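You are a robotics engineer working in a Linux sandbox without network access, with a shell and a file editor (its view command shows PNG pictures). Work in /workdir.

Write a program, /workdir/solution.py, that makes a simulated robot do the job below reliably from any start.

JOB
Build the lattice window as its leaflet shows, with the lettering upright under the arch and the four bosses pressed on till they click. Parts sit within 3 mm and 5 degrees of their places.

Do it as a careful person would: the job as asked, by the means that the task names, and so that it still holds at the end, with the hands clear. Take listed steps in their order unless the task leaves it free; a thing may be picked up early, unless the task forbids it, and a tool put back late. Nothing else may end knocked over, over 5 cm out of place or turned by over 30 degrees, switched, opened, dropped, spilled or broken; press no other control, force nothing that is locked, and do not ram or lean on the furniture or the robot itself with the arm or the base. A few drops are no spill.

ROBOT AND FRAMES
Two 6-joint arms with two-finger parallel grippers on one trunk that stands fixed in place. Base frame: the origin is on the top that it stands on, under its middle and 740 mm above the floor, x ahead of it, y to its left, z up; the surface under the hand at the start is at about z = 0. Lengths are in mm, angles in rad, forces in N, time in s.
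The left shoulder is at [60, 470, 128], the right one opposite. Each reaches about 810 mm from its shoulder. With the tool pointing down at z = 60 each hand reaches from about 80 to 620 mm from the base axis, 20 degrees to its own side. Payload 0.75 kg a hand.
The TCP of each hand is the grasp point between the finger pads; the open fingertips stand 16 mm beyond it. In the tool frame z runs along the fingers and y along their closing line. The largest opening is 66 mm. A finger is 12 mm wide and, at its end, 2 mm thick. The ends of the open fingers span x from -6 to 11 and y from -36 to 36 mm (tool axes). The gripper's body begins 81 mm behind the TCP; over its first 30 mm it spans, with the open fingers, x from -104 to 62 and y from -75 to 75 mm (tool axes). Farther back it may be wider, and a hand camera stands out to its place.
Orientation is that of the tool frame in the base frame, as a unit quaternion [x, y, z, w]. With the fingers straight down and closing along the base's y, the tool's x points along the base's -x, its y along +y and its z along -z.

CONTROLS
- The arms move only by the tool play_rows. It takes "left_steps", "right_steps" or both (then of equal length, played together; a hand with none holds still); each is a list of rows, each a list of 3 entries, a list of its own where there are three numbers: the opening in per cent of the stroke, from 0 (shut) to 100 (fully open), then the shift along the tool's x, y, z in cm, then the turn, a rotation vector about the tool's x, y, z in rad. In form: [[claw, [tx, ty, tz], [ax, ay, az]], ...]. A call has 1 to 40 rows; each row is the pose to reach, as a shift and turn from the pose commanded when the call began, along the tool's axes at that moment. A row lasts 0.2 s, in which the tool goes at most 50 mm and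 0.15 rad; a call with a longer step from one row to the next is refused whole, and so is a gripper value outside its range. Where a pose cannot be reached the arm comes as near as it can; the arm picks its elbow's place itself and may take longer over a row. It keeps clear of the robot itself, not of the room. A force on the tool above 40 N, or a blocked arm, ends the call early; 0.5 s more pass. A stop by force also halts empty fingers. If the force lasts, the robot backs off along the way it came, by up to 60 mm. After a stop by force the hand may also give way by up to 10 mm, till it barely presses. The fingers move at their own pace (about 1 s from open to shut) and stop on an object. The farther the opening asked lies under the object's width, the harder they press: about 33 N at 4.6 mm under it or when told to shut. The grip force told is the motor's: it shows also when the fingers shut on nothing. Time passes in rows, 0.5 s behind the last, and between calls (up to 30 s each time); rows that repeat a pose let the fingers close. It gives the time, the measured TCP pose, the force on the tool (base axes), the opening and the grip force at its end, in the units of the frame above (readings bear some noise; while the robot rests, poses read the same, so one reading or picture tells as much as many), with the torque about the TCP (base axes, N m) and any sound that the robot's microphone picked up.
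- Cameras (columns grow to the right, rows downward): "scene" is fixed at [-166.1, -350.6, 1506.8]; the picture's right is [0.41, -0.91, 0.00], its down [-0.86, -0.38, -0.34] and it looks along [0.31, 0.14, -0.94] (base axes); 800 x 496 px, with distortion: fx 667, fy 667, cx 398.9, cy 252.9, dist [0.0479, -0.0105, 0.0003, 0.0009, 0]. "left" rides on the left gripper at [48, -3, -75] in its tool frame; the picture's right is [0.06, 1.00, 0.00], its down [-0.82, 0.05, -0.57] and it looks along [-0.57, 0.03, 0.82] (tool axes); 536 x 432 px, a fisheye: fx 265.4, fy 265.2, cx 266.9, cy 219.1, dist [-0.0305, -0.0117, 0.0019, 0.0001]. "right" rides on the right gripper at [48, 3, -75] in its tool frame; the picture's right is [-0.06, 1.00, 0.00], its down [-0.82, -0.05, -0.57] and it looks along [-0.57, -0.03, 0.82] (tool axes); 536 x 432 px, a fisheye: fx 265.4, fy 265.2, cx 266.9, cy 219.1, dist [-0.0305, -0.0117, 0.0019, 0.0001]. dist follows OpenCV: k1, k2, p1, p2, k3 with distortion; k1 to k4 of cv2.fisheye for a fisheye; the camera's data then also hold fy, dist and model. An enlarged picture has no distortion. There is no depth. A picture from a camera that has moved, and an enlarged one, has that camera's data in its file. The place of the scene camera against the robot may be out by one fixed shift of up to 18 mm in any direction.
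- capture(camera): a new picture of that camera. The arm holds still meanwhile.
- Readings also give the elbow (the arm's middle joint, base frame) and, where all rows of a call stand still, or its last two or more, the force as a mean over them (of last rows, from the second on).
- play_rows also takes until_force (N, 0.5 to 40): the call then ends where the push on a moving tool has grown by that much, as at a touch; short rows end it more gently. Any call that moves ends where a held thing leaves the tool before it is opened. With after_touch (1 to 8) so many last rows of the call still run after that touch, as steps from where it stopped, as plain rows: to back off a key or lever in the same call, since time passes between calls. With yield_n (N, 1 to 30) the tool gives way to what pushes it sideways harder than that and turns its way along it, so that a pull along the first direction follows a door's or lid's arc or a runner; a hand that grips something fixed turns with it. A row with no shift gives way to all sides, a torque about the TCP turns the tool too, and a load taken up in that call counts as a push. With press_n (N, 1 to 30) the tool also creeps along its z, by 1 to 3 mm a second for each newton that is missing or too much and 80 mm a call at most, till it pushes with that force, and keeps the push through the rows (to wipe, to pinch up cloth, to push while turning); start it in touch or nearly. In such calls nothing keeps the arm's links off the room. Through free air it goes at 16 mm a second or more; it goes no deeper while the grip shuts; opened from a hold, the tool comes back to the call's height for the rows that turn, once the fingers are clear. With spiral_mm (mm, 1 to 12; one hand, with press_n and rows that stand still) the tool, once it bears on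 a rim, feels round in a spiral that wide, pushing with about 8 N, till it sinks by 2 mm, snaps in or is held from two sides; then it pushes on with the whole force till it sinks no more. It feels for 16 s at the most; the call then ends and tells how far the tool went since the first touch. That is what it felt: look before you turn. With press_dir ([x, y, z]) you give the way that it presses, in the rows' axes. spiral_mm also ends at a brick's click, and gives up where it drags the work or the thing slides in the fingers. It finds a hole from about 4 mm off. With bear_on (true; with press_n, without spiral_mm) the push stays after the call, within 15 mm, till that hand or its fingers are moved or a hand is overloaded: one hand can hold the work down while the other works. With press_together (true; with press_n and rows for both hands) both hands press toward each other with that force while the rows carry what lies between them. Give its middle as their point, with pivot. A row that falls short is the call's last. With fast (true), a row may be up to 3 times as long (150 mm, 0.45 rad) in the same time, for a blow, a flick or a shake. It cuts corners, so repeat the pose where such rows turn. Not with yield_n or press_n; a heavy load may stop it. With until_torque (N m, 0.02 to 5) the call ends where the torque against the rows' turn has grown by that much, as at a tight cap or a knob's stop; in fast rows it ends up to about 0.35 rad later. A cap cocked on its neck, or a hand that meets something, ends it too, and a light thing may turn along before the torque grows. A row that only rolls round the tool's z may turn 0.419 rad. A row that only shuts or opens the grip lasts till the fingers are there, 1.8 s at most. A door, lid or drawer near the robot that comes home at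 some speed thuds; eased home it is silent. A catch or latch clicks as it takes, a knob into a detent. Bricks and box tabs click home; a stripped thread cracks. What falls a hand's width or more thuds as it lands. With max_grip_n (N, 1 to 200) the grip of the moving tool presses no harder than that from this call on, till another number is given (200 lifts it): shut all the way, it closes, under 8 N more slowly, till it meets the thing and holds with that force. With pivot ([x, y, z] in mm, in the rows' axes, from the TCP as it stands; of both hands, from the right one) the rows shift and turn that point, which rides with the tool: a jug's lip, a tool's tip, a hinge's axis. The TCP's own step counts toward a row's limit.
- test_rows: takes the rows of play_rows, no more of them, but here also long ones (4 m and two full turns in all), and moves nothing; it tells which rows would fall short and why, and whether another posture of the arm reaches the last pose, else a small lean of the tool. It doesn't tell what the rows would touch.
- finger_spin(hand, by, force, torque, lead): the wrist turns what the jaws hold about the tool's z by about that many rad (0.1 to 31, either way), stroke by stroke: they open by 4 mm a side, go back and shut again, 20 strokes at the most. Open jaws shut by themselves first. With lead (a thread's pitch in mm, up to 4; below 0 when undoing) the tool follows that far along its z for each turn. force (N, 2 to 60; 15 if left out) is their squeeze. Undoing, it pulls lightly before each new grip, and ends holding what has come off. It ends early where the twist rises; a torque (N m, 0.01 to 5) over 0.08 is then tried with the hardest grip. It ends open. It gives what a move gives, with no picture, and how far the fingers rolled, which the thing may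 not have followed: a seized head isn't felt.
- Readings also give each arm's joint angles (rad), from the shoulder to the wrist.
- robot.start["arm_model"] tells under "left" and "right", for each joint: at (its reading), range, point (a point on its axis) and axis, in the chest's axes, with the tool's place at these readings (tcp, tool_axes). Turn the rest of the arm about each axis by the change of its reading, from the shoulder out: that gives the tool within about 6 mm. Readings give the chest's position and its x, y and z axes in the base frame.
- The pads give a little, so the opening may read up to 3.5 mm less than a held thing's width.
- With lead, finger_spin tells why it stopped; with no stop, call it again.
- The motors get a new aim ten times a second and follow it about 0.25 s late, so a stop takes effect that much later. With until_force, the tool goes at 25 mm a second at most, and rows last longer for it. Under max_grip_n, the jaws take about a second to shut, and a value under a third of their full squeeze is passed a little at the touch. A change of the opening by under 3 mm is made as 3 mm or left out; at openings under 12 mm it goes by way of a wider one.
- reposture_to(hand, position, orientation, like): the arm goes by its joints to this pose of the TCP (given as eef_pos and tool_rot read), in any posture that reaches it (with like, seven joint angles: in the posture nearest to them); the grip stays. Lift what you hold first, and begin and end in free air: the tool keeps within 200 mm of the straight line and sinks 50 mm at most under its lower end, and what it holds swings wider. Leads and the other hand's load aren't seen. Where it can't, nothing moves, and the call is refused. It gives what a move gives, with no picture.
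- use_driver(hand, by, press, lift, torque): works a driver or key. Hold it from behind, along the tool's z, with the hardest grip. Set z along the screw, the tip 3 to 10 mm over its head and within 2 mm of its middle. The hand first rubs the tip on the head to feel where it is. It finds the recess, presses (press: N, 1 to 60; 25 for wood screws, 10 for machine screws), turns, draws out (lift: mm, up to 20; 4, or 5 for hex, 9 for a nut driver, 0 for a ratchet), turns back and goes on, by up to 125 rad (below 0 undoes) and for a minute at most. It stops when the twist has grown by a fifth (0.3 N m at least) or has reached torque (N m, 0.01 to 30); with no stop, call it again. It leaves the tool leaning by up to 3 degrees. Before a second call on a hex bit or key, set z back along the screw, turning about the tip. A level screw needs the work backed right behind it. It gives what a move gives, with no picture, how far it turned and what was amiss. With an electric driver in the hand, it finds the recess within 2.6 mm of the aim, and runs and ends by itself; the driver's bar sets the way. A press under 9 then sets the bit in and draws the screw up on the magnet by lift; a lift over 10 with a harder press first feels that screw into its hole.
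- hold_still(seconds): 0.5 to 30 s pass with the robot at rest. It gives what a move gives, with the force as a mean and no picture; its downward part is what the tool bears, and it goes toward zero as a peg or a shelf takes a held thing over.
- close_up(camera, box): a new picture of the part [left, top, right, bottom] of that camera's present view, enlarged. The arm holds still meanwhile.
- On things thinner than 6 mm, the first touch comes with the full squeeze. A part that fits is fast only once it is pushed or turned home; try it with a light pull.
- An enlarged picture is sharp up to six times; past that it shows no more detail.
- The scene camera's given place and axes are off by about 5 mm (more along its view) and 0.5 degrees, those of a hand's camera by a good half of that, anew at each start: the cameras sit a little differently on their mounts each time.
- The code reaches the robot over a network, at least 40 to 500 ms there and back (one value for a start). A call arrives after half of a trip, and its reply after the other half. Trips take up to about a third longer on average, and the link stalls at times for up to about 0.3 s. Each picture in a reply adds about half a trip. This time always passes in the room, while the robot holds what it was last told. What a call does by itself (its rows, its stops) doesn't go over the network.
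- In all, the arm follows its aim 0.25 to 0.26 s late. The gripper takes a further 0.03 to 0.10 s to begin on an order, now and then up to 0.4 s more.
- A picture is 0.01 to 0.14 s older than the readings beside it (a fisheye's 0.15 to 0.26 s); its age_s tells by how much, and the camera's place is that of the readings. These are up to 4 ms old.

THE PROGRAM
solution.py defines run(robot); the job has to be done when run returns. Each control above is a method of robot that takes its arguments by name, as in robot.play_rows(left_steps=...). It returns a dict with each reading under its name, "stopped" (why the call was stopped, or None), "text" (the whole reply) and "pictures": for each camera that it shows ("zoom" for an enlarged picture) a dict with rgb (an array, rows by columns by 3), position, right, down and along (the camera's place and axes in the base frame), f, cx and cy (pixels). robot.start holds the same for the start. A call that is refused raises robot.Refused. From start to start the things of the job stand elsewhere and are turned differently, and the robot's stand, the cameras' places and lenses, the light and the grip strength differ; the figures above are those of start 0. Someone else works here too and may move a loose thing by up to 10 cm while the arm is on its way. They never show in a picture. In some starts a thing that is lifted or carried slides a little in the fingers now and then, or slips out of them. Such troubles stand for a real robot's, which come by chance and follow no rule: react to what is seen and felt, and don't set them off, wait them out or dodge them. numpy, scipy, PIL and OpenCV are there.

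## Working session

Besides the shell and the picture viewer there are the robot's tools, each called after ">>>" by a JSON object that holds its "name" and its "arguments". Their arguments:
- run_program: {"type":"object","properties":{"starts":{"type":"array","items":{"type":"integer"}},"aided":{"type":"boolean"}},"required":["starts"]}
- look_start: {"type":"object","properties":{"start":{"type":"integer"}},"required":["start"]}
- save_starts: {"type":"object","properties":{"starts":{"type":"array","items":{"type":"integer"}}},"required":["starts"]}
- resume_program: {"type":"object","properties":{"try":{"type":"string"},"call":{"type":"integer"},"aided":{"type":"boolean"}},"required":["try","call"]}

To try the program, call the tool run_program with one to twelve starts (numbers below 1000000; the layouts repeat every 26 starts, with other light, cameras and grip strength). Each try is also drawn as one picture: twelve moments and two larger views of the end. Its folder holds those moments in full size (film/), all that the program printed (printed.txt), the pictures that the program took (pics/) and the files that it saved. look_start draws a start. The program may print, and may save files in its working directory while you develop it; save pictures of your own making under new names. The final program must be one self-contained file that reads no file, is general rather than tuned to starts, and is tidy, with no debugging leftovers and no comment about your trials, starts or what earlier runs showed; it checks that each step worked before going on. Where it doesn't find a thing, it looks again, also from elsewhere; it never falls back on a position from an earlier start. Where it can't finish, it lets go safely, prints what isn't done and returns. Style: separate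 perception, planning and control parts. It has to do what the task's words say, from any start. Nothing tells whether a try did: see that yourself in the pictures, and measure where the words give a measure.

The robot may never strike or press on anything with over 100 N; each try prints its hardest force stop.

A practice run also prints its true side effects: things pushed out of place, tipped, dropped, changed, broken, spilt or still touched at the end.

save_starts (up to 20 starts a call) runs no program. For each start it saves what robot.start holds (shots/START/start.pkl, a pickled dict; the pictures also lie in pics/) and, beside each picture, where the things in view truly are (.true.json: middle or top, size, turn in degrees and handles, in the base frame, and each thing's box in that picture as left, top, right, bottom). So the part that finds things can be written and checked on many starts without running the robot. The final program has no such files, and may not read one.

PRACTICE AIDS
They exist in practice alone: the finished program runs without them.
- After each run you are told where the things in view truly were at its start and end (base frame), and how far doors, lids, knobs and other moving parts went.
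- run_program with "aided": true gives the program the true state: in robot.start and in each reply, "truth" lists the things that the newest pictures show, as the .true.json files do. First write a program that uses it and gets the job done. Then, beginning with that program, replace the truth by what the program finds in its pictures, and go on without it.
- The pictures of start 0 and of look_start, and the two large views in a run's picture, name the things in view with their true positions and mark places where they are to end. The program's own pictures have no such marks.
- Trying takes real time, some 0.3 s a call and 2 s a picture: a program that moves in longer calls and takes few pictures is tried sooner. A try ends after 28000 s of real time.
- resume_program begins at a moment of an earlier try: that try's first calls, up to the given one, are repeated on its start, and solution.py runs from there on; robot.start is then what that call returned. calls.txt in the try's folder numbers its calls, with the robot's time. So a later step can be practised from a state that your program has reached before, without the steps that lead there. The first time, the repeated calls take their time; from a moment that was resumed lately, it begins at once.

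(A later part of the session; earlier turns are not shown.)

```bash
cd /workdir && cat src/a_base.py src/b_kit.py src/c_vision.py
```

```text
"""Builds the lattice window: three long bars, four flowered bars, two jambs, sill, lintel, four bosses.

The arms are soft and their readings are millimetres off, while the joints of the kit leave under
a millimetre of play. So every part is steered by the hand camera, which measures the held part
and the frame in the same picture.

Parts of this file: geometry, the kit, perception, planning, control, the job.
Lengths are in mm, angles in rad; a pose is a 4 x 4 matrix.
"""
import itertools
from contextlib import suppress
from copy import copy
from dataclasses import dataclass, replace

import cv2
import numpy as np
from scipy import ndimage
from scipy.optimize import linear_sum_assignment
from scipy.spatial.transform import Rotation

# ======================================================================================
# Geometry
# ======================================================================================

SIDES = ("left", "right")
UP = np.array([0.0, 0.0, 1.0])
TIP = np.array([3.0, 0.0, 16.0])


def rot(vector):
    return cv2.Rodrigues(np.array(vector, float))[0]


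def rotvec(matrix):
    return Rotation.from_matrix(matrix).as_rotvec()


def pose(place=(0, 0, 0), axes=None):
    T = np.eye(4)
    T[:3, 3] = place
    if axes is not None:
        T[:3, :3] = axes
    return T


def flat(x, y, z=0.0, yaw=0.0):
    return pose((x, y, z), rot((0, 0, yaw)))


def inv(T):
    return pose(-T[:3, :3].T @ T[:3, 3], T[:3, :3].T)


def apply(T, points):
    return np.asarray(points) @ T[:3, :3].T + T[:3, 3]


def shifted(T, by):
    return pose(T[:3, 3] + by, T[:3, :3])


def motion(twist):
    """The pose made of a shift (first three) and a rotation vector (last three)."""
    return pose(twist[:3], rot(twist[3:]))


def twist_of(T):
    return np.r_[T[:3, 3], rotvec(T[:3, :3])]


def yaw_of(T):
    return np.arctan2(T[1, 0], T[0, 0])


def level(T, z=0.0):
    return flat(T[0, 3], T[1, 3], z, yaw_of(T))


def wrap(angle, period=2 * np.pi):
    return (angle + period / 2) % period - period / 2


def norm(vectors):
    return np.linalg.norm(vectors, axis=-1)


def unit(vectors):
    return vectors / np.maximum(norm(vectors), 1e-9)[..., None]


def angle_between(a, b):
    return np.arccos(np.clip(unit(a) @ unit(b), -1, 1))


def read_pose(reply, side):
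    return pose(reply[side + "_eef_pos"], Rotation.from_quat(reply[side + "_tool_rot"]).as_matrix())


def hand_pose(tip, heading=0.0, lean=0.0):
    """The tool pointing down with its fingertips at tip; it faces heading and leans back from that."""
    axes = rot((0, 0, heading)) @ rot((0, np.pi - lean, 0))
    return pose(tip - axes @ TIP, axes)


def heading_of(tool):
    return np.arctan2(-tool[0, 1], tool[1, 1])


# ======================================================================================
# The kit: shapes of the parts (origin in the middle of the underside, x along the part)
# ======================================================================================

PINE, RED, WALNUT = (200, 148, 80), (160, 50, 50), (110, 72, 62)
BLUE, GOLD, BRASS = (65, 72, 125), (240, 190, 110), (145, 90, 20)
PAPER, TABLE, DARK = (235, 230, 200), (170, 128, 90), (45, 22, 18)

HEIGHT, LAP, NOTCH = 16.0, 7.8, 13.6
ROWS, COLUMNS = (-38.0, 0.0, 38.0), (-57.0, -19.0, 19.0, 57.0)
PIN_X, PIN_Y = 103.0, 84.0
PANE_TOP, FRAME_TOP, PIN_TOP = 6.0, 22.0, 47.0
PINS = list(itertools.product((-PIN_X, PIN_X), (-PIN_Y, PIN_Y)))
LABEL, LETTERING = (42.0, 9.0), "WITH THANKS"
UNKNOWN = (np.nan,) * 3


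class Shape:
    """A solid made of boxes, with sample points on every edge that a picture can show.

    Its hull is a few coarser boxes to keep clear of.
    """

    SPACING = 2.0

    def __init__(self, boxes, colour):
        self.boxes = np.array(boxes, float).reshape(-1, 3, 2)
        self.colours = np.tile(np.array(colour, float), (len(self.boxes), 1))
        self.points, self.tangents, self.steps = np.zeros((3, 0, 3))
        self.posts = []
        self.low, self.high = self.boxes[:, :, 0].min(0), self.boxes[:, :, 1].max(0)
        self.hull = self.boxes

    def add_samples(self, points, tangents, step):
        """step is the colour on the edge's left, seen from above, less that on its right."""
        self.points = np.vstack([self.points, points])
        self.tangents = np.vstack([self.tangents, np.broadcast_to(unit(tangents), points.shape)])
        self.steps = np.vstack([self.steps, np.broadcast_to(step, points.shape)])

    def keep_samples(self, chosen):
        self.points, self.tangents, self.steps = self.points[chosen], self.tangents[chosen], self.steps[chosen]

    def add_line(self, a, b, step=UNKNOWN):
        a, b = np.array(a, float), np.array(b, float)
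        length = norm(b - a) - 2
        count = max(1, round(length / self.SPACING))
        along = 1 + (np.arange(count) + 0.5) * length / count
        self.add_samples(a + along[:, None] * unit(b - a), b - a, step)

    def add_ring(self, centre, radii, count, step=UNKNOWN, arc=(0, 2 * np.pi)):
        turn = arc[0] + (np.arange(count) + 0.5) * (arc[1] - arc[0]) / count
        scale = np.r_[np.broadcast_to(radii, 2), 0]
        self.add_samples(centre + scale * np.c_[np.cos(turn), np.sin(turn), turn],
                         scale * np.c_[-np.sin(turn), np.cos(turn), turn], step)

    def add_patch(self, corners, z, step):
        for a, b in zip(corners, corners[1:] + corners[:1]):
            self.add_line((*a, z), (*b, z), step)

    def add_box(self, box, colour):
        """A box that hides what is behind it, but has no edges of its own."""
        self.boxes = np.vstack([self.boxes, np.reshape(box, (1, 3, 2))])
        self.colours = np.vstack([self.colours, colour])
        self.low, self.high = self.boxes[:, :, 0].min(0), self.boxes[:, :, 1].max(0)

    def with_box_edges(self):
        """Samples the outer edges of the union of the boxes."""
        cuts = [np.unique(self.boxes[:, k].round(4)) for k in range(3)]
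        cells = np.stack(np.meshgrid(*[(c[1:] + c[:-1]) / 2 for c in cuts], indexing="ij"), -1)[..., None, :]
        full = np.pad(((cells > self.boxes[:, :, 0]) & (cells < self.boxes[:, :, 1])).all(-1).any(-1), 1)
        for axis in range(3):
            order = [axis, (axis + 1) % 3, (axis + 2) % 3]
            grid = full.transpose(order).astype(int)
            edge = grid[:, :-1, :-1] + grid[:, 1:, :-1] + grid[:, :-1, 1:] + grid[:, 1:, 1:] == 1
            for j, k in np.argwhere(edge.any(0)):
                for ends in np.flatnonzero(np.diff(edge[:, j, k])).reshape(-1, 2):
                    line = np.zeros((2, 3))
                    line[:, order] = [(cuts[axis][i], cuts[order[1]][j], cuts[order[2]][k]) for i in ends]
                    self.add_line(*line)
        self.hull = np.array([np.c_[self.low, self.high]])
        return self

    def tipped(self):
        """This shape after a quarter turn about its length, which brings its underside round to +y."""
        T, shape = pose((0, self.high[2] / 2, -self.low[1]), rot((np.pi / 2, 0, 0))), copy(self)
        shape.points, shape.tangents = apply(T, self.points), self.tangents @ T[:3, :3].T
        shape.boxes, shape.hull = (np.sort(apply(T, b.swapaxes(1, 2)).swapaxes(1, 2)) for b in (self.boxes, self.hull))
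        shape.low, shape.high = np.sort(apply(T, [self.low, self.high]), axis=0)
        return shape

    def edges(self, eye):
        """Points, tangents, colour steps and weights, with the outlines of round posts as seen from eye."""
        points, tangents, steps = [self.points], [self.tangents], [self.steps]
        for x, y, radius, foot, top in self.posts:
            bearing = np.arctan2(eye[1] - y, eye[0] - x)
            spread = np.arccos(min(1.0, radius / max(np.hypot(eye[0] - x, eye[1] - y), 1e-6)))
            z = np.arange(foot + 1, top, 1.5)
            for turn in (bearing - spread, bearing + spread):
                points.append((x + radius * np.cos(turn), y + radius * np.sin(turn), 0) + z[:, None] * UP)
                tangents.append(np.tile(UP, (len(z), 1)))
                steps.append(np.zeros((len(z), 3)))
        points = np.vstack(points)
        return points, np.vstack(tangents), np.vstack(steps), np.ones(len(points))

    def bodies(self, T):
        return [(self, T)]


class Assembly:
    """The frame with the parts that are in it. These have some play, so their edges count for less."""

    def __init__(self, frame):
        self.members = [(frame, np.eye(4))]

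    def edges(self, eye):
        pieces = []
        for k, (shape, T) in enumerate(self.members):
            points, tangents, steps, weights = shape.edges(apply(inv(T), eye))
            piece = apply(T, points), tangents @ T[:3, :3].T, steps, weights * (0.3 if k else 1)
            pieces.append([column[::2 if k else 1] for column in piece])
        return [np.concatenate(column) for column in zip(*pieces)]

    def bodies(self, T):
        return [(shape, T @ place) for shape, place in self.members]


def spans(half, centres, gap=NOTCH):
    """What is left of [-half, half] when gaps are cut at the centres."""
    ends = [-half] + [c + s * gap / 2 for c in centres for s in (-1, 1)] + [half]
    return list(zip(ends[::2], ends[1::2]))


def rectangle(x, y):
    return [(x, y), (-x, y), (-x, -y), (x, -y)]


def frame_shape():
    boxes, rails = [], []
    for s in (-1, 1):
        side, end = sorted((s * 89, s * 117)), sorted((s * 70, s * 98))
        rails += [(*side, -98, 98, 0, FRAME_TOP), (-117, 117, *end, 0, FRAME_TOP)]
        boxes += [(*sorted((s * 101.9, s * 117)), -98, 98, 0, FRAME_TOP), (*side, -98, 98, 0, PANE_TOP),
                  (-117, 117, *sorted((s * 82.9, s * 98)), 0, FRAME_TOP), (-117, 117, *end, 0, PANE_TOP)]
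        boxes += [(*side, *span, 0, FRAME_TOP) for span in spans(98, ROWS)]
        boxes += [(*span, *end, 0, FRAME_TOP) for span in spans(117, COLUMNS)]
    shape = Shape(boxes, WALNUT).with_box_edges()
    shape.keep_samples(shape.points[:, 2] > 15)
    shape.add_box((-89, 89, -70, 70, 0, PANE_TOP), BLUE)
    shape.add_patch(rectangle(89, 70), PANE_TOP, (-30, 5, 60))
    for x, y in PINS:
        shape.posts.append((x, y, 2.9, FRAME_TOP, PIN_TOP - 4))
        shape.add_box((x - 2, x + 2, y - 2, y + 2, 0, PIN_TOP), BRASS)
    shape.hull = np.vstack([np.reshape(rails, (4, 3, 2)), shape.boxes[-5:]])
    return shape


def long_shape():
    teeth = [(*span, -5.85, 5.85, 0, HEIGHT) for span in spans(101, COLUMNS)]
    return Shape([(-101, 101, -5.85, 5.85, 0, LAP)] + teeth, PINE).with_box_edges()


def flowered_shape():
    teeth = [(*span, -5.85, 5.85, 0, HEIGHT) for span in spans(82, ROWS)]
    shape = Shape([(-82, 82, -5.85, 5.85, HEIGHT - LAP, HEIGHT)] + teeth, PINE).with_box_edges()
    for x in ROWS:
        shape.add_ring((x, 0, HEIGHT), 1.25, 6, np.subtract(GOLD, RED))
        for turn in np.pi / 4 + np.arange(4) * np.pi / 2:
            shape.add_ring((x + 2.85 * np.cos(turn), 2.85 * np.sin(turn), HEIGHT), 1.7, 3,
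                           np.subtract(RED, PINE), (turn - 1.5, turn + 1.5))
    return shape


def paint_band(shape, start, end, diamonds):
    """The gold lines and diamonds on top of a red part."""
    step = np.subtract(GOLD, RED)
    for y in (-8.55, 8.55):
        shape.add_line((start, y - 0.7, HEIGHT), (end, y - 0.7, HEIGHT), step)
        shape.add_line((end, y + 0.7, HEIGHT), (start, y + 0.7, HEIGHT), step)
    pitch = (end - start) / diamonds
    for x in start + (np.arange(diamonds) + 0.5) * pitch:
        shape.add_patch([(x + 0.456 * pitch, 0), (x, 6.8), (x - 0.456 * pitch, 0), (x, -6.8)], HEIGHT, step)
        shape.add_ring((x, 0, HEIGHT), 2.06, 8, step)


def bore_holes(shape, x, z):
    for centre in ((-x, 0, z), (x, 0, z)):
        shape.add_ring(centre, 3.8, 16, np.subtract(DARK, RED))


def jamb_shape():
    shape = Shape([(-97, 97, -12.85, 12.85, 0, LAP), (-70, 70, -12.85, 12.85, 0, HEIGHT)], RED).with_box_edges()
    paint_band(shape, -66, 66, 7)
    bore_holes(shape, PIN_Y, LAP)
    return shape


def rail_shape(half):
    feet = [(*span, -12.85, 12.85, 0, HEIGHT) for span in spans(half, (-PIN_X, PIN_X), 27.7)]
    shape = Shape([(-half, half, -12.85, 12.85, HEIGHT - LAP, HEIGHT)] + feet, RED).with_box_edges()
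    bore_holes(shape, PIN_X, HEIGHT)
    return shape


def sill_shape():
    shape = rail_shape(132)
    shape.add_patch(rectangle(*LABEL), HEIGHT, np.subtract(PAPER, RED))
    paint_band(shape, -86, -46, 2)
    paint_band(shape, 46, 86, 2)
    return shape


def lintel_shape():
    shape = rail_shape(148)
    shape.keep_samples((shape.points[:, 1] < 12) | (abs(shape.points[:, 0]) > 56))
    for band in ((-143.3, -123.3, 1), (-86.2, 86.2, 9), (123.3, 143.3, 1)):
        paint_band(shape, *band)
    shape.add_ring((0, 13, 15), (54.6, 24.5), 40, np.subtract(RED, TABLE), (0, np.pi))
    for half, top in ((48, 24), (35, 31), (14, 36.4)):
        shape.add_box((-half, half, 12, top, 0, 15), RED)
    shape.hull = np.vstack([shape.hull, shape.boxes[-3:] + [(-7, 7), (0, 1), (0, 1)]])
    return shape


def boss_shape():
    radius, shoulder = 10.95, 9.0
    corners = (radius - 0.1) * np.array([(np.cos(a), np.sin(a)) for a in np.radians((15, 30, 45, 60, 75))])
    shape = Shape([(-x, x, -y, y, 0, shoulder) for x, y in corners] + [(-4, 4, -4, 4, 0, HEIGHT)], BRASS)
    shape.add_ring((0, 0, 0.2), radius, 48, np.subtract(BRASS, TABLE))
    shape.add_ring((0, 0, shoulder), radius, 48, (0, 0, 0))
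    shape.posts.append((0, 0, radius, 0, shoulder))
    return shape


FRAME = frame_shape()
SHAPES = {"long bar": long_shape(), "flowered bar": flowered_shape(), "jamb": jamb_shape(),
          "sill": sill_shape(), "lintel": lintel_shape(), "boss": boss_shape()}

# The shapes of a part upright and, for the narrow bars, on its side and upside down.
POSTURES = {kind: [shape, shape.tipped(), shape.tipped().tipped()] if "bar" in kind else [shape]
            for kind, shape in SHAPES.items()}

# The leaflet's steps in their order: the seats of each kind of part, in the frame's axes.
SEATS = {"long bar": [flat(0, y, PANE_TOP) for y in ROWS],
         "flowered bar": [flat(x, 0, PANE_TOP, np.pi / 2) for x in COLUMNS],
         "jamb": [flat(x, 0, FRAME_TOP, np.pi / 2) for x in (-PIN_X, PIN_X)],
         "sill": [flat(0, -PIN_Y, FRAME_TOP)],
         "lintel": [flat(0, PIN_Y, FRAME_TOP)],
         "boss": [flat(x, y, FRAME_TOP + HEIGHT) for x, y in PINS]}

# How far above its seat a part first meets the rim of its slot or the tip of its pin.
ENTRY = {"long bar": 16, "flowered bar": 16, "jamb": 25, "sill": 17, "lintel": 17, "boss": 9}


# ======================================================================================
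# Perception
# ======================================================================================

# Stretches colours away from that of the table, from which pine differs in hue more than in brightness.
BRIGHTNESS = np.outer(TABLE, TABLE) / np.dot(TABLE, TABLE)
STRETCH = 2.5 * np.eye(3) - 1.5 * BRIGHTNESS

# The inner outline of a finger in the tool's axes, with y counted from its pad.
FINGER_OUTLINE = np.array([(33, 40, -62), (27, 29, -47), (23.5, 14.8, -40), (7.8, 0.5, 16.5), (-1.7, 0, 16.5),
                           (-20, 3, -57), (-20, 3, -90)])


class Picture:
    """An image with its lens model and the pose of its camera."""

    def __init__(self, data):
        self.rgb = np.ascontiguousarray(data["rgb"], np.float32)
        self.smooth = cv2.GaussianBlur(cv2.transform(self.rgb, STRETCH), (0, 0), 0.6)
        self.size = np.array(self.rgb.shape[1::-1])
        self.focal = np.array([data["f"], data.get("fy") or data["f"]], float)
        self.centre = np.array([data["cx"], data["cy"]], float)
        self.model = data.get("model")
        self.dist = data.get("dist")
        axes = np.array([data["right"], data["down"], data["along"]], float).T
        self.pose = pose(data["position"], Rotation.from_matrix(axes).as_matrix())
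        self.usable = np.zeros(self.rgb.shape[:2], np.uint8)
        self.usable[3:-3, 3:-3] = 1
        if self.model == "fisheye":
            rows, columns = np.indices(self.usable.shape)
            self.usable[np.hypot(columns - self.centre[0], rows - self.centre[1]) > 0.49 * self.size[0]] = 0

    def project(self, points):
        """Pixels of points that are given in the camera's frame."""
        xy, z = points[..., :2], points[..., 2]
        if self.model == "fisheye":
            radius = np.maximum(norm(xy), 1e-9)
            angle = np.arctan2(radius, z)
            square = np.minimum(angle, 1.4) ** 2
            k = self.dist
            scale = angle * (1 + square * (k[0] + square * (k[1] + square * (k[2] + square * k[3])))) / radius
        else:
            scale = 1 / np.maximum(z, 1e-3)
            if self.model:
                square = np.minimum(norm(xy) * scale, 1.5) ** 2
                scale = scale * (1 + square * (self.dist[0] + square * self.dist[1]))
        return xy * scale[..., None] * self.focal + self.centre

    def pixels(self, points):
        """Pixels of points that are given in the base frame."""
        return self.project(apply(inv(self.pose), points))

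    def mask_fingers(self, tool, opening):
        outline = np.vstack([np.linspace(a, b, 12) for a, b in zip(FINGER_OUTLINE, FINGER_OUTLINE[1:])])
        for side in (-1, 1):
            line = np.clip(self.pixels(apply(tool, (outline + (0, opening / 2, 0)) * (1, side, 1))), -2e4, 2e4)
            corners = np.vstack([line, line[[-1, 0]] + (side * 3000, 0)]).astype(np.int32)
            cv2.fillPoly(self.usable, [corners], 0)
            cv2.polylines(self.usable, [corners], True, 0, round(self.focal[0] / 30))

    def shows(self, pixels):
        column, row = np.moveaxis(np.clip(np.rint(pixels), 0, self.size - 1).astype(int), -1, 0)
        return self.usable[row, column] > 0

    def sample(self, pixels, image=None):
        image = self.smooth if image is None else image
        return cv2.remap(image, pixels.astype(np.float32), None, cv2.INTER_LINEAR, borderMode=cv2.BORDER_REPLICATE)


def cast(eye, targets, bodies):
    """Follows rays from eye through targets to the first of the (shape, pose) bodies.

    Gives the share of the way to the target at which each ray ends, and the colour to be expected there.
    """
    reach = np.full(len(targets), np.inf)
    colour = np.tile(np.array(TABLE, float), (len(targets), 1))
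    for shape, T in bodies:
        start = apply(inv(T), eye)
        way = (targets - eye) @ T[:3, :3]
        slope = 1 / np.where(abs(way) < 1e-9, 1e-9, way)
        a, b = (shape.low - start) * slope, (shape.high - start) * slope
        rays = np.flatnonzero(np.minimum(a, b).max(1) < np.maximum(a, b).min(1))
        if not len(rays):
            continue
        a, b = ((shape.boxes[:, :, k] - start) * slope[rays, None] for k in (0, 1))
        entries = np.minimum(a, b)
        entry = entries.max(2)
        entry[(entry > np.maximum(a, b).min(2)) | (entry < 0)] = np.inf
        box, each = entry.argmin(1), np.arange(len(rays))
        nearer = entry[each, box] < reach[rays]
        light = 0.55 + 0.45 * abs(T[2, entries[each, box].argmax(1)])
        reach[rays[nearer]] = entry[each, box][nearer]
        colour[rays[nearer]] = (shape.colours[box] * light[:, None])[nearer]
    return reach, colour


class EdgeProbe:
    """How strong an edge the picture shows along short lines across a body's visible edges."""

    STEP = 0.5

    def __init__(self, picture, shape, T, others, reach):
        self.picture, self.reach = picture, reach
        eye = picture.pose[:3, 3]
        points, tangents, steps, weights = shape.edges(apply(inv(T), eye))
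        self.index = np.flatnonzero(picture.shows(picture.pixels(apply(T, points))))
        bodies = shape.bodies(T) + list(others)
        spots = apply(T, points[self.index])
        self.index = self.index[(1 - cast(eye, spots, bodies)[0]) * norm(spots - eye) < 0.6]
        self.points = points[self.index]
        self.count = len(self.index)
        if not self.count:
            return
        spots, tangents, steps = apply(T, self.points), tangents[self.index] @ T[:3, :3].T, steps[self.index]
        self.origin = picture.pixels(spots)
        along = unit(picture.pixels(spots + 0.1 * tangents) - self.origin)
        self.across = np.c_[along[:, 1], -along[:, 0]]

        pixel = unit(np.cross(tangents, spots - eye)) * norm(spots - eye)[:, None] / picture.focal[0]
        beside = (spots + np.array([0.3, -0.3, 2.5, -2.5])[:, None, None] * pixel).reshape(-1, 3)
        left, right, far_left, far_right = cast(eye, beside, bodies)[1].reshape(4, -1, 3)
        crowded = np.isnan(steps[:, 0]) & (norm(left - far_left) + norm(right - far_right) > 5)
        steps = np.where(np.isnan(steps), left - right, steps) @ (STRETCH - 0.7 * BRIGHTNESS)
        self.weight = np.where(crowded, 0.15, 1.0) * weights[self.index]

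        self.offsets = np.arange(-reach - self.STEP, reach + 1.5 * self.STEP, self.STEP)
        lines = self.origin[:, None] + self.offsets[:, None] * self.across[:, None]
        colours = sum(picture.sample(lines + k * along[:, None]) for k in (-1, 0, 1)) / 3
        slope = (colours[:, 2:] - colours[:, :-2]) / (2 * self.STEP)
        self.offsets = self.offsets[1:-1]
        agreement = (unit(slope) * unit(steps)[:, None]).sum(-1)
        self.strength = norm(slope) * np.where(norm(steps)[:, None] > 30, np.clip(3 * agreement + 0.3, 0, 1), 1)
        self.strength *= picture.shows(lines[:, 1:-1])
        faint = 3.5 + 0.02 * norm(colours).mean(1, keepdims=True)
        inner = self.strength[:, 1:-1]
        self.rows, columns = np.nonzero((inner > self.strength[:, :-2]) & (inner >= self.strength[:, 2:])
                                        & (inner > 0.5 * faint))
        before, peak, after = (self.strength[self.rows, columns + k] for k in range(3))
        self.peaks = self.offsets[columns + 1] + self.STEP * (before - after) / (2 * (before - 2 * peak + after))
        self.merit = peak ** 2 / (peak ** 2 + (1.5 * faint[self.rows, 0]) ** 2)

    def travel(self, T):
        """How far each edge point lies across its line when the body has the pose T."""
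        return ((self.picture.pixels(apply(T, self.points)) - self.origin) * self.across).sum(1)

    def jacobian(self, T):
        here = self.travel(T)
        sizes = np.array([0.05] * 3 + [5e-4] * 3)
        return np.array([(self.travel(T @ motion(step)) - here) for step in np.diag(sizes)]).T / sizes

    def support(self, blur):
        """For each line and each offset along it, the merit of an edge within about blur pixels."""
        table = np.zeros((self.count, len(self.offsets)), np.float32)
        if len(self.rows):
            bumps = self.merit[:, None] * np.exp(-0.5 * ((self.offsets - self.peaks[:, None]) / blur) ** 2)
            first = np.flatnonzero(np.diff(self.rows, prepend=-1))
            table[self.rows[first]] = np.maximum.reduceat(bumps, first)
        table[:, [0, -1]] = 0
        return table * np.sqrt(self.weight)[:, None]

    def match(self, travel, blur):
        """For each line, the way from travel to the edge nearby, and how far to trust that."""
        miss = self.peaks - travel[self.rows]
        pull = self.merit * np.exp(-0.5 * (miss / blur) ** 2)
        total = np.bincount(self.rows, pull ** 2, self.count) + 1e-9
        return np.bincount(self.rows, pull ** 2 * miss, self.count) / total, np.minimum(np.sqrt(total), 1)


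class Fit:
    """A body's pose, the share of its edges that were found, and what the edges tell of the pose."""

    def __init__(self, T, score=0.0, count=0, information=None):
        self.pose, self.score, self.count = T, score, count
        self.information = np.zeros((6, 6)) if information is None else information


TRIALS = np.random.default_rng(0).standard_normal((1500, 12))


def fit_pose(pictures, shape, guess, spread, others=(), reaches=(10, 5, 4)):
    """Moves a shape onto its edges in the pictures.

    The columns of spread are the twists, in the shape's own axes, by which guess may be off.
    """
    spread = np.diag(spread) if np.ndim(spread) == 1 else spread
    size = spread.shape[1]
    state, fit = np.zeros(size), Fit(guess)
    for reach in reaches:
        T = guess @ motion(spread @ state)
        probes = [p for p in (EdgeProbe(picture, shape, T, others, reach) for picture in pictures) if p.count]
        if sum(p.count for p in probes) < 8:
            return Fit(guess)
        slopes = np.vstack([p.jacobian(T) for p in probes])
        J = slopes @ spread
        weight = np.concatenate([p.weight for p in probes])
        splits = np.cumsum([p.count for p in probes])[:-1]
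        change = np.zeros(size)
        if reach > 6:
            change = search_edges(probes, J, state, reach)
        for blur in (2.5, 2.0, 1.5, 1.2, 1.0, 1.0) if reach > 4 else (1.2, 1.0, 0.8, 0.8):
            matches = [p.match(part, blur) for p, part in zip(probes, np.split(J @ change, splits))]
            miss, trust = np.concatenate(matches, axis=1)
            weighted = J.T * trust * weight / blur ** 2
            change += np.linalg.solve(weighted @ J + np.eye(size), weighted @ miss - state - change)
        state = state + change
        fit = Fit(guess @ motion(spread @ state), trust @ weight / weight.sum(), weight.sum(),
                  slopes.T * trust * weight @ slopes)
    return fit


def fit_along(pictures, shape, guess, spread, others, reaches, shifts):
    """The best of the fits that begin at these shifts along a part, where its long edges tell nothing."""
    fits = [fit_pose(pictures, shape, guess @ flat(shift, 0), spread, others, reaches) for shift in shifts]
    return max(fits, key=lambda fit: fit.score + (0.02 if fit is fits[0] else 0))


def search_edges(probes, J, state, reach):
    """Tries many changes of a pose at once, in ever smaller clouds, for the one that meets most edges."""
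    change = np.zeros(J.shape[1])
    lines = np.arange(0, len(J), 1 + len(J) // 400)
    for scale, blur in ((1.0, reach / 4), (0.4, reach / 7), (0.15, 1.2)):
        table = np.vstack([p.support(blur) for p in probes])
        trials = np.vstack([change, change + scale * TRIALS[:, :len(change)]])
        columns = np.rint((trials @ J[lines].T + reach) / EdgeProbe.STEP).astype(int)
        merit = table[lines, np.clip(columns, 0, table.shape[1] - 1)].mean(1)
        change = trials[np.argmax(merit - 0.003 * ((trials + state) ** 2).sum(1))]
    return change
```

```bash
cd /workdir && cat src/d_scene.py
```

```text
class Plan:
    """A level grid over a part of the table, on which pictures are laid out as seen from above."""

    CELL = 2.0

    def __init__(self, low, high, z):
        x, y = np.meshgrid(*[np.arange(a, b, self.CELL) for a, b in zip(low, high)], indexing="ij")
        self.points = np.stack([x, y, np.full_like(x, z)], -1)

    def view(self, picture):
        """The colour of each cell, and whether the picture shows it."""
        pixels = picture.pixels(self.points)
        return picture.sample(pixels, cv2.GaussianBlur(picture.rgb, (0, 0), 0.8)), picture.shows(pixels)

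    def blobs(self, mask, least, most=np.inf):
        """The cells of each patch whose area lies between these bounds, the largest patch first."""
        labels = ndimage.label(mask)[0]
        areas = np.bincount(labels.ravel()) * self.CELL ** 2
        return [self.points[labels == k] for k in np.argsort(-areas) if k and least <= areas[k] <= most]


def hues(rgb):
    """How red and how yellow colours are, whatever the light's strength."""
    logs = np.log(np.add(rgb, 4))
    return logs[..., 0] - logs[..., 1], logs[..., 1] - logs[..., 2]


def find_frame(picture, slack=1.0):
    """The frame's pose, found by its blue pane, with its y pointing away from the robot; or None."""
    plan = Plan((0, -600), (700, 600), (PANE_TOP + FRAME_TOP) / 2)
    rgb, shown = plan.view(picture)
    spread = slack * np.array([8, 8, 8, 0.02, 0.02, 0.04])
    for warmth in (-0.1, 0.05, -0.3, 0.2):
        for blob in plan.blobs(ndimage.binary_opening(shown & (sum(hues(rgb)) < warmth), iterations=3), 8e3, 4e4):
            corners = cv2.boxPoints(cv2.minAreaRect(blob[:, :2].astype(np.float32)))
            x, y = max(np.diff(corners[:3], axis=0), key=norm)
            guess = flat(*corners.mean(0), 0, np.arctan2(y, x) % np.pi - np.pi)
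            fit = fit_pose([picture], FRAME, guess, spread, (), (30, 15, 8, 4))
            note('find_frame', warmth, fit.score, fit.pose[:3, 3])  #D
            if fit.score > 0.42:
                return level(fit.pose)
    return None


class Mosaic:
    """The table from above, pieced together from pictures: how much redder, yellower and lighter than bare wood."""

    def __init__(self, pictures, known, ground=()):
        """The known bodies are left out; those of the ground are what a fallen part may lie on."""
        eyes = np.array([picture.pose[:3, 3] for picture in pictures])
        self.pictures, self.known, self.ground = pictures, known, ground
        self.plan = Plan(eyes.min(0)[:2] - 350, eyes.max(0)[:2] + 350, HEIGHT - 2)
        screens = [(Shape(shape.hull + (-2, 2), DARK), T) for shape, T in known]
        sums, total = np.zeros(self.plan.points.shape), np.zeros(self.plan.points.shape[:2])
        for picture, eye in zip(pictures, eyes):
            rgb, shown = self.plan.view(picture)
            steepness = unit(eye - self.plan.points)[..., 2]
            shown &= steepness > 0.55
            shown[shown] = cast(eye, self.plan.points[shown], screens)[0] > 1
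            tones = np.dstack([*hues(rgb), np.log(rgb.sum(-1) + 10)])
            wood = shown & (abs(tones[..., :2] - hues(TABLE)) < 0.17).all(-1)
            if wood.sum() > 2000:
                tones -= np.median(tones[wood], axis=0)
                # What is grey is mostly the robot or the leaflet, and may hide what another picture shows.
                weight = shown * steepness ** 6 * np.where(tones[..., :2].sum(-1) < -0.25, 0.02, 1)
                sums += weight[..., None] * tones
                total += weight
        self.seen = total > 0
        self.red, self.yellow, self.light = np.moveaxis(sums / np.maximum(total, 1e-9)[..., None], -1, 0)

    def table_outline(self, near, earlier):
        """The outline of the stretch of wood round this point, together with what was seen of it earlier."""
        wood = ndimage.binary_opening(self.seen & (abs(self.red) < 0.08) & (abs(self.yellow) < 0.1), iterations=3)
        cells = max(self.plan.blobs(wood, 2e4) or [self.plan.points[self.seen]],
                    key=lambda blob: (norm(blob - near) < 300).sum())
        return Outline(np.vstack([cells, earlier.corners]) if earlier else cells)

    def leaflet(self, outline):
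        """The leaflet as a body that leans back from the foot of the largest pale patch on the table; or None."""
        pale = ndimage.binary_closing((self.red + self.yellow < -0.25) & (self.light > -0.1), iterations=4)
        for blob in self.plan.blobs(pale & (outline.depth(self.plan.points) > 20), 8e3):
            foot, length = longest_run(blob[np.unique(blob[:, 1], return_index=True)[1]], 10, gap=200)
            if length > 200:
                steps = [(0.45 * z - 10, 190, -length / 2 - 5, length / 2 + 5, z, z + 25) for z in range(0, 275, 25)]
                return Shape(steps, PAPER), flat(*foot[:2, 3], 0, yaw_of(foot) - np.pi / 2)
        return None

    def parts(self, outline, wanted, loose):
        """Parts of these kinds, other than the loose ones. Colour tells where to look, edges tell what it is."""
        red = ndimage.binary_fill_holes(ndimage.binary_closing(self.red > 0.35, iterations=2))
        brass, pine = ndimage.gaussian_filter(self.yellow, 2) > 0.23, ndimage.gaussian_filter(self.yellow, 1) > 0.06
        on_table, found = outline.depth(self.plan.points) > 0, []
        for mask, width, least, kinds in ((red, 26, 1300, ("jamb", "sill", "lintel")), (brass, 24, 150, ("boss",)),
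                                          (pine, 16, 800, ("long bar", "flowered bar"))):
            kinds = [kind for kind in kinds if kind in wanted]
            for blob in self.plan.blobs(ndimage.binary_opening(mask & on_table, iterations=2), least):
                for _ in range(5 if kinds else 0):
                    for part in loose + found:
                        blob = blob[~beside(blob, part.pose, part.shape.low - 8, part.shape.high + 8)]
                    if len(blob) * Plan.CELL ** 2 < least:
                        break
                    run, length = longest_run(blob, width, gap=40)
                    guesses = [Part(kind, T) for kind in kinds for T in placings(kind, run, length)]
                    best = self.identify(guesses, loose + found)
                    note('  blob', best.kind, best.quarters, best.score, best.pose[:3, 3], length)  #D
                    if best.score > Part.FAIR_SCORE:
                        found.append(best)
                    else:
                        blob = blob[~beside(blob, run, (-length / 2, -width), (length / 2, width))]
        return found

    def identify(self, guesses, taken):
        """The part that fits best near these guesses and is none of those taken."""
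        def best_of(trials):
            fits = [part for part in map(self.examine, trials) if not any(map(part.is_at, taken))]
            return max(fits + [best], key=score_of)

        best = guesses[0]
        best = best_of(guesses)
        if best.score < Part.SURE_SCORE:
            best = best_of(way for guess in guesses for way in self.landings(guess))
        return best_of(replace(best, pose=best.pose @ flat(x, 0)) for x in (-12, 12))

    def landings(self, guess):
        """The ways in which a part may lie after a fall: on any of its sides, and on top of other things."""
        for quarters, shape in enumerate(POSTURES[guess.kind]):
            for turn in (0, np.pi) if quarters == 1 else (0,):
                yield Part(guess.kind, come_to_rest(shape, guess.pose @ flat(0, 0, 0, turn), self.ground), quarters)

    def examine(self, guess):
        """Fits a part to the two pictures that show its place best. What neither shows lowers its score."""
        def shown(picture):
            return picture.shows(picture.pixels(points))

        def quality(picture):
            rays = picture.pose[:3, 3] - points
            return (shown(picture) * unit(rays)[:, 2] ** 2 / np.maximum(norm(rays), 250)).sum()

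        points, fits = apply(guess.pose, underside_points(guess.shape)), []
        pictures = sorted(self.pictures, key=quality)[-2:]
        for picture in pictures:
            reaches = (max(round(10 * picture.focal[0] / norm((picture.pose - guess.pose)[:3, 3])), 10), 7, 4)
            fits.append(fit_pose([picture], guess.shape, guess.pose, guess.spread(3.5), self.known, reaches))
        score = np.average([fit.score for fit in fits], weights=[fit.count + 1e-6 for fit in fits])
        share = np.any([shown(picture) for picture in pictures], axis=0).mean()
        return replace(guess, pose=settle(fits[-1].pose), score=score * min(1, share + 0.15))


def score_of(finding):
    return finding.score


class Outline:
    """The smallest rectangle round points on the table."""

    def __init__(self, points):
        middle, size, degrees = cv2.minAreaRect(points[:, :2].astype(np.float32))
        self.pose, self.half = flat(*middle, 0, np.radians(degrees)), np.array(size) / 2
        self.corners = apply(self.pose, [(x, y, 0) for x, y in rectangle(*self.half)])

    def depth(self, points):
        return (self.half - abs(apply(inv(self.pose), points)[..., :2])).min(-1)


def beside(points, T, low, high):
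    """Which points lie, seen from above, within these bounds in the axes of T."""
    local = apply(inv(T), points)[:, :2]
    return ((local >= low[:2]) & (local <= high[:2])).all(1)


def longest_run(points, width, gap):
    """The straight strip of this width that holds the most points: its pose and its length."""
    best, most = None, 0
    for yaw in np.radians(np.arange(180)):
        local = points @ rot(yaw * UP)
        across = np.sort(local[:, 1])
        counts = np.searchsorted(across, across + width) - np.arange(len(across))
        inside = local[abs(local[:, 1] - across[counts.argmax()] - width / 2) <= width / 2 + 1e-6]
        merit = len(inside) * (1 - inside[:, 1].var() / width ** 2)
        if merit > most:
            best, most = (yaw, inside[np.argsort(inside[:, 0])]), merit
    yaw, inside = best
    run = max(np.split(inside, np.flatnonzero(np.diff(inside[:, 0]) > gap) + 1), key=len)
    return flat(0, 0, 0, yaw) @ flat(run[[0, -1], 0].mean(), run[:, 1].mean()), run[-1, 0] - run[0, 0]


def placings(kind, run, length):
    """The poses in which a part may lie on a strip: in its middle if it is as long, else at either end."""
    spare = length / 2 - SHAPES[kind].high[0]
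    shifts = (0,) if abs(spare) < 4 else (0, spare - 1, 1 - spare)
    return [run @ flat(x, 0, 0, turn) for x in shifts for turn in ((0, np.pi) if kind == "lintel" else (0,))]


def come_to_rest(shape, T, bodies):
    """The pose in which a part lies on these bodies, or on the table, if it is let down at the level pose T."""
    points, eye = underside_points(shape) * (1, 0.5, 0), T[:3, 3] + 1e5 * UP
    heights = eye[2] * np.maximum(1 - cast(eye, apply(T, points), bodies)[0], 0)
    slopes = np.arange(-40, 41) / 100
    middles = (heights - slopes[:, None] * points[:, 0]).max(1)
    return T @ pose(middles.min() * UP, rot((0, -slopes[middles.argmin()], 0)))


def settle(T):
    """A part that is seen close to the table lies flat on it."""
    return level(T) if T[2, 3] < 4 else T


def lettering_sense(picture, sill):
    """Above zero if the lettering on a sill with this pose reads along its x, below zero if against it."""
    def strip(ink):
        x, y, width, height = cv2.boundingRect((ink > 0.45 * ink.max()).astype(np.uint8))
        ink = cv2.resize(ink[y:y + height + 1, x:x + width + 1], (200, 24), interpolation=cv2.INTER_AREA)
        return cv2.GaussianBlur(np.pad(ink, ((3, 3), (10, 10))), (0, 0), 1.5)

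    def likeness(ink):
        return np.mean([cv2.matchTemplate(ink[:, x - 7:x + 32], model[1:-1, x:x + 25], cv2.TM_CCOEFF_NORMED).max()
                        for x in range(10, 190, 12)])

    page = cv2.putText(np.zeros((120, 700), np.uint8), LETTERING, (20, 80), cv2.FONT_HERSHEY_TRIPLEX, 2, 255, 3)
    model = strip(page.astype(np.float32))
    x, y = np.meshgrid(np.arange(2 - LABEL[0], LABEL[0] - 2, 0.2), np.arange(LABEL[1] - 2, 2 - LABEL[1], -0.2))
    grey = picture.sample(picture.pixels(apply(sill, np.dstack([x, y, np.full_like(x, HEIGHT)]))), picture.rgb[..., 1])
    seen = strip(1 - grey / (1 + ndimage.grey_closing(grey, 25)))
    return likeness(seen) - likeness(seen[::-1, ::-1].copy())


@dataclass(eq=False)
class Part:
    """A loose part, by how many quarter turns it is tipped over, and the share of its edges that showed."""
    kind: str
    pose: np.ndarray
    quarters: int = 0
    score: float = 0.0

    LEAST_SCORE, FAIR_SCORE, SURE_SCORE = 0.45, 0.52, 0.68

    @property
    def shape(self):
        return POSTURES[self.kind][self.quarters]

    @property
    def perched(self):
        return self.pose[2, 3] > 0.5

    def is_at(self, other):
        return norm((self.pose - other.pose)[:3, 3]) < 11

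    def spread(self, slack):
        """How far its pose may be off, if its place on the table is known to within slack."""
        if self.perched:
            return [slack, slack, 2.5, 0.05, 0.02, slack / 150]
        return [slack, slack, np.clip(slack / 3, 1.2, 2), 0.004, 0.004, slack / 190]


class Bench:
    """What is known of the things on the table."""

    TRUNK, TRUNK_FOOT = Shape([(-30, 30, -30, 30, 0, 1000)], DARK), Shape([(-48, 48, -48, 48, 0, 40)], DARK)
    ARM_BASE = Shape([(-55, 55, -55, 55, 0, 160)], DARK)
    ARM_FOOT = Shape([(-100, 100, -50, 50, 0, 15), (-50, 50, -100, 100, 0, 15), (-75, 75, -75, 75, 0, 15)], DARK)
    BRACKETS = Shape([(x - 16, x + 16, y - 16, y + 16, 0, 8) for x, y in rectangle(114, 95)], PINE)

    def __init__(self, shoulders):
        self.shoulders = shoulders
        self.trunk_offset = -np.mean(shoulders, axis=0)
        self.frame = self.outline = self.leaflet = None
        self.assembly = Assembly(FRAME)
        self.loose = []
        self.empty = {kind: list(range(len(seats))) for kind, seats in SEATS.items()}

    def robot_bodies(self, trunk, arm):
        middle = np.mean(self.shoulders, axis=0) + self.trunk_offset
        return [(trunk, flat(*middle[:2]))] + [(arm, flat(x, y)) for x, y, _ in self.shoulders]

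    def tall(self):
        """What stands in the way of a hand that travels over the parts."""
        return self.robot_bodies(self.TRUNK, self.ARM_BASE) + ([self.leaflet] if self.leaflet else [])

    def work(self):
        return self.assembly.bodies(self.frame)

    def fixtures(self):
        feet = self.robot_bodies(self.TRUNK_FOOT, self.ARM_FOOT)
        return self.tall() + feet + self.work() + [(self.BRACKETS, self.frame)]

    def bodies(self, but=None):
        return self.fixtures() + [(part.shape, part.pose) for part in self.loose if part is not but]

    def stock(self, kind):
        return [part for part in self.loose if part.kind == kind]

    def lacking(self):
        """The kinds of which fewer parts are known than there are seats to fill."""
        return [kind for kind, seats in self.empty.items() if len(self.stock(kind)) < len(seats)]

    def take_stock(self, pictures, lost=None):
        """Seeks the parts that are lacking. A lost one that its colour doesn't give away may lie on the window."""
        if self.leaflet is None:
            mosaic = Mosaic(pictures, self.fixtures())
            self.outline = mosaic.table_outline(self.frame[:3, 3], self.outline)
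            self.leaflet = mosaic.leaflet(self.outline)
        mosaic = Mosaic(pictures, self.fixtures(), [body for body in self.bodies() if body[0].high[2] <= PIN_TOP])
        found = mosaic.parts(self.outline, self.lacking(), self.loose)
        if lost and not found:
            places = [level(lost.pose) @ flat(x, y) for x in (0, -16, 16) for y in range(-24, 25, 12)]
            places += [level(self.frame @ SEATS[lost.kind][seat]) for seat in self.empty[lost.kind]]
            seated = [Part(lost.kind, T) for _, T in self.work()[1:]]
            found = [mosaic.identify([Part(lost.kind, T) for T in places], self.loose + seated)]
            note('  lost', found[0].quarters, found[0].score, tw(found[0].pose))  #D
        for part in sorted(found, key=score_of, reverse=True):
            if part.score > Part.FAIR_SCORE and part.kind in self.lacking():
                self.loose.append(part)
```

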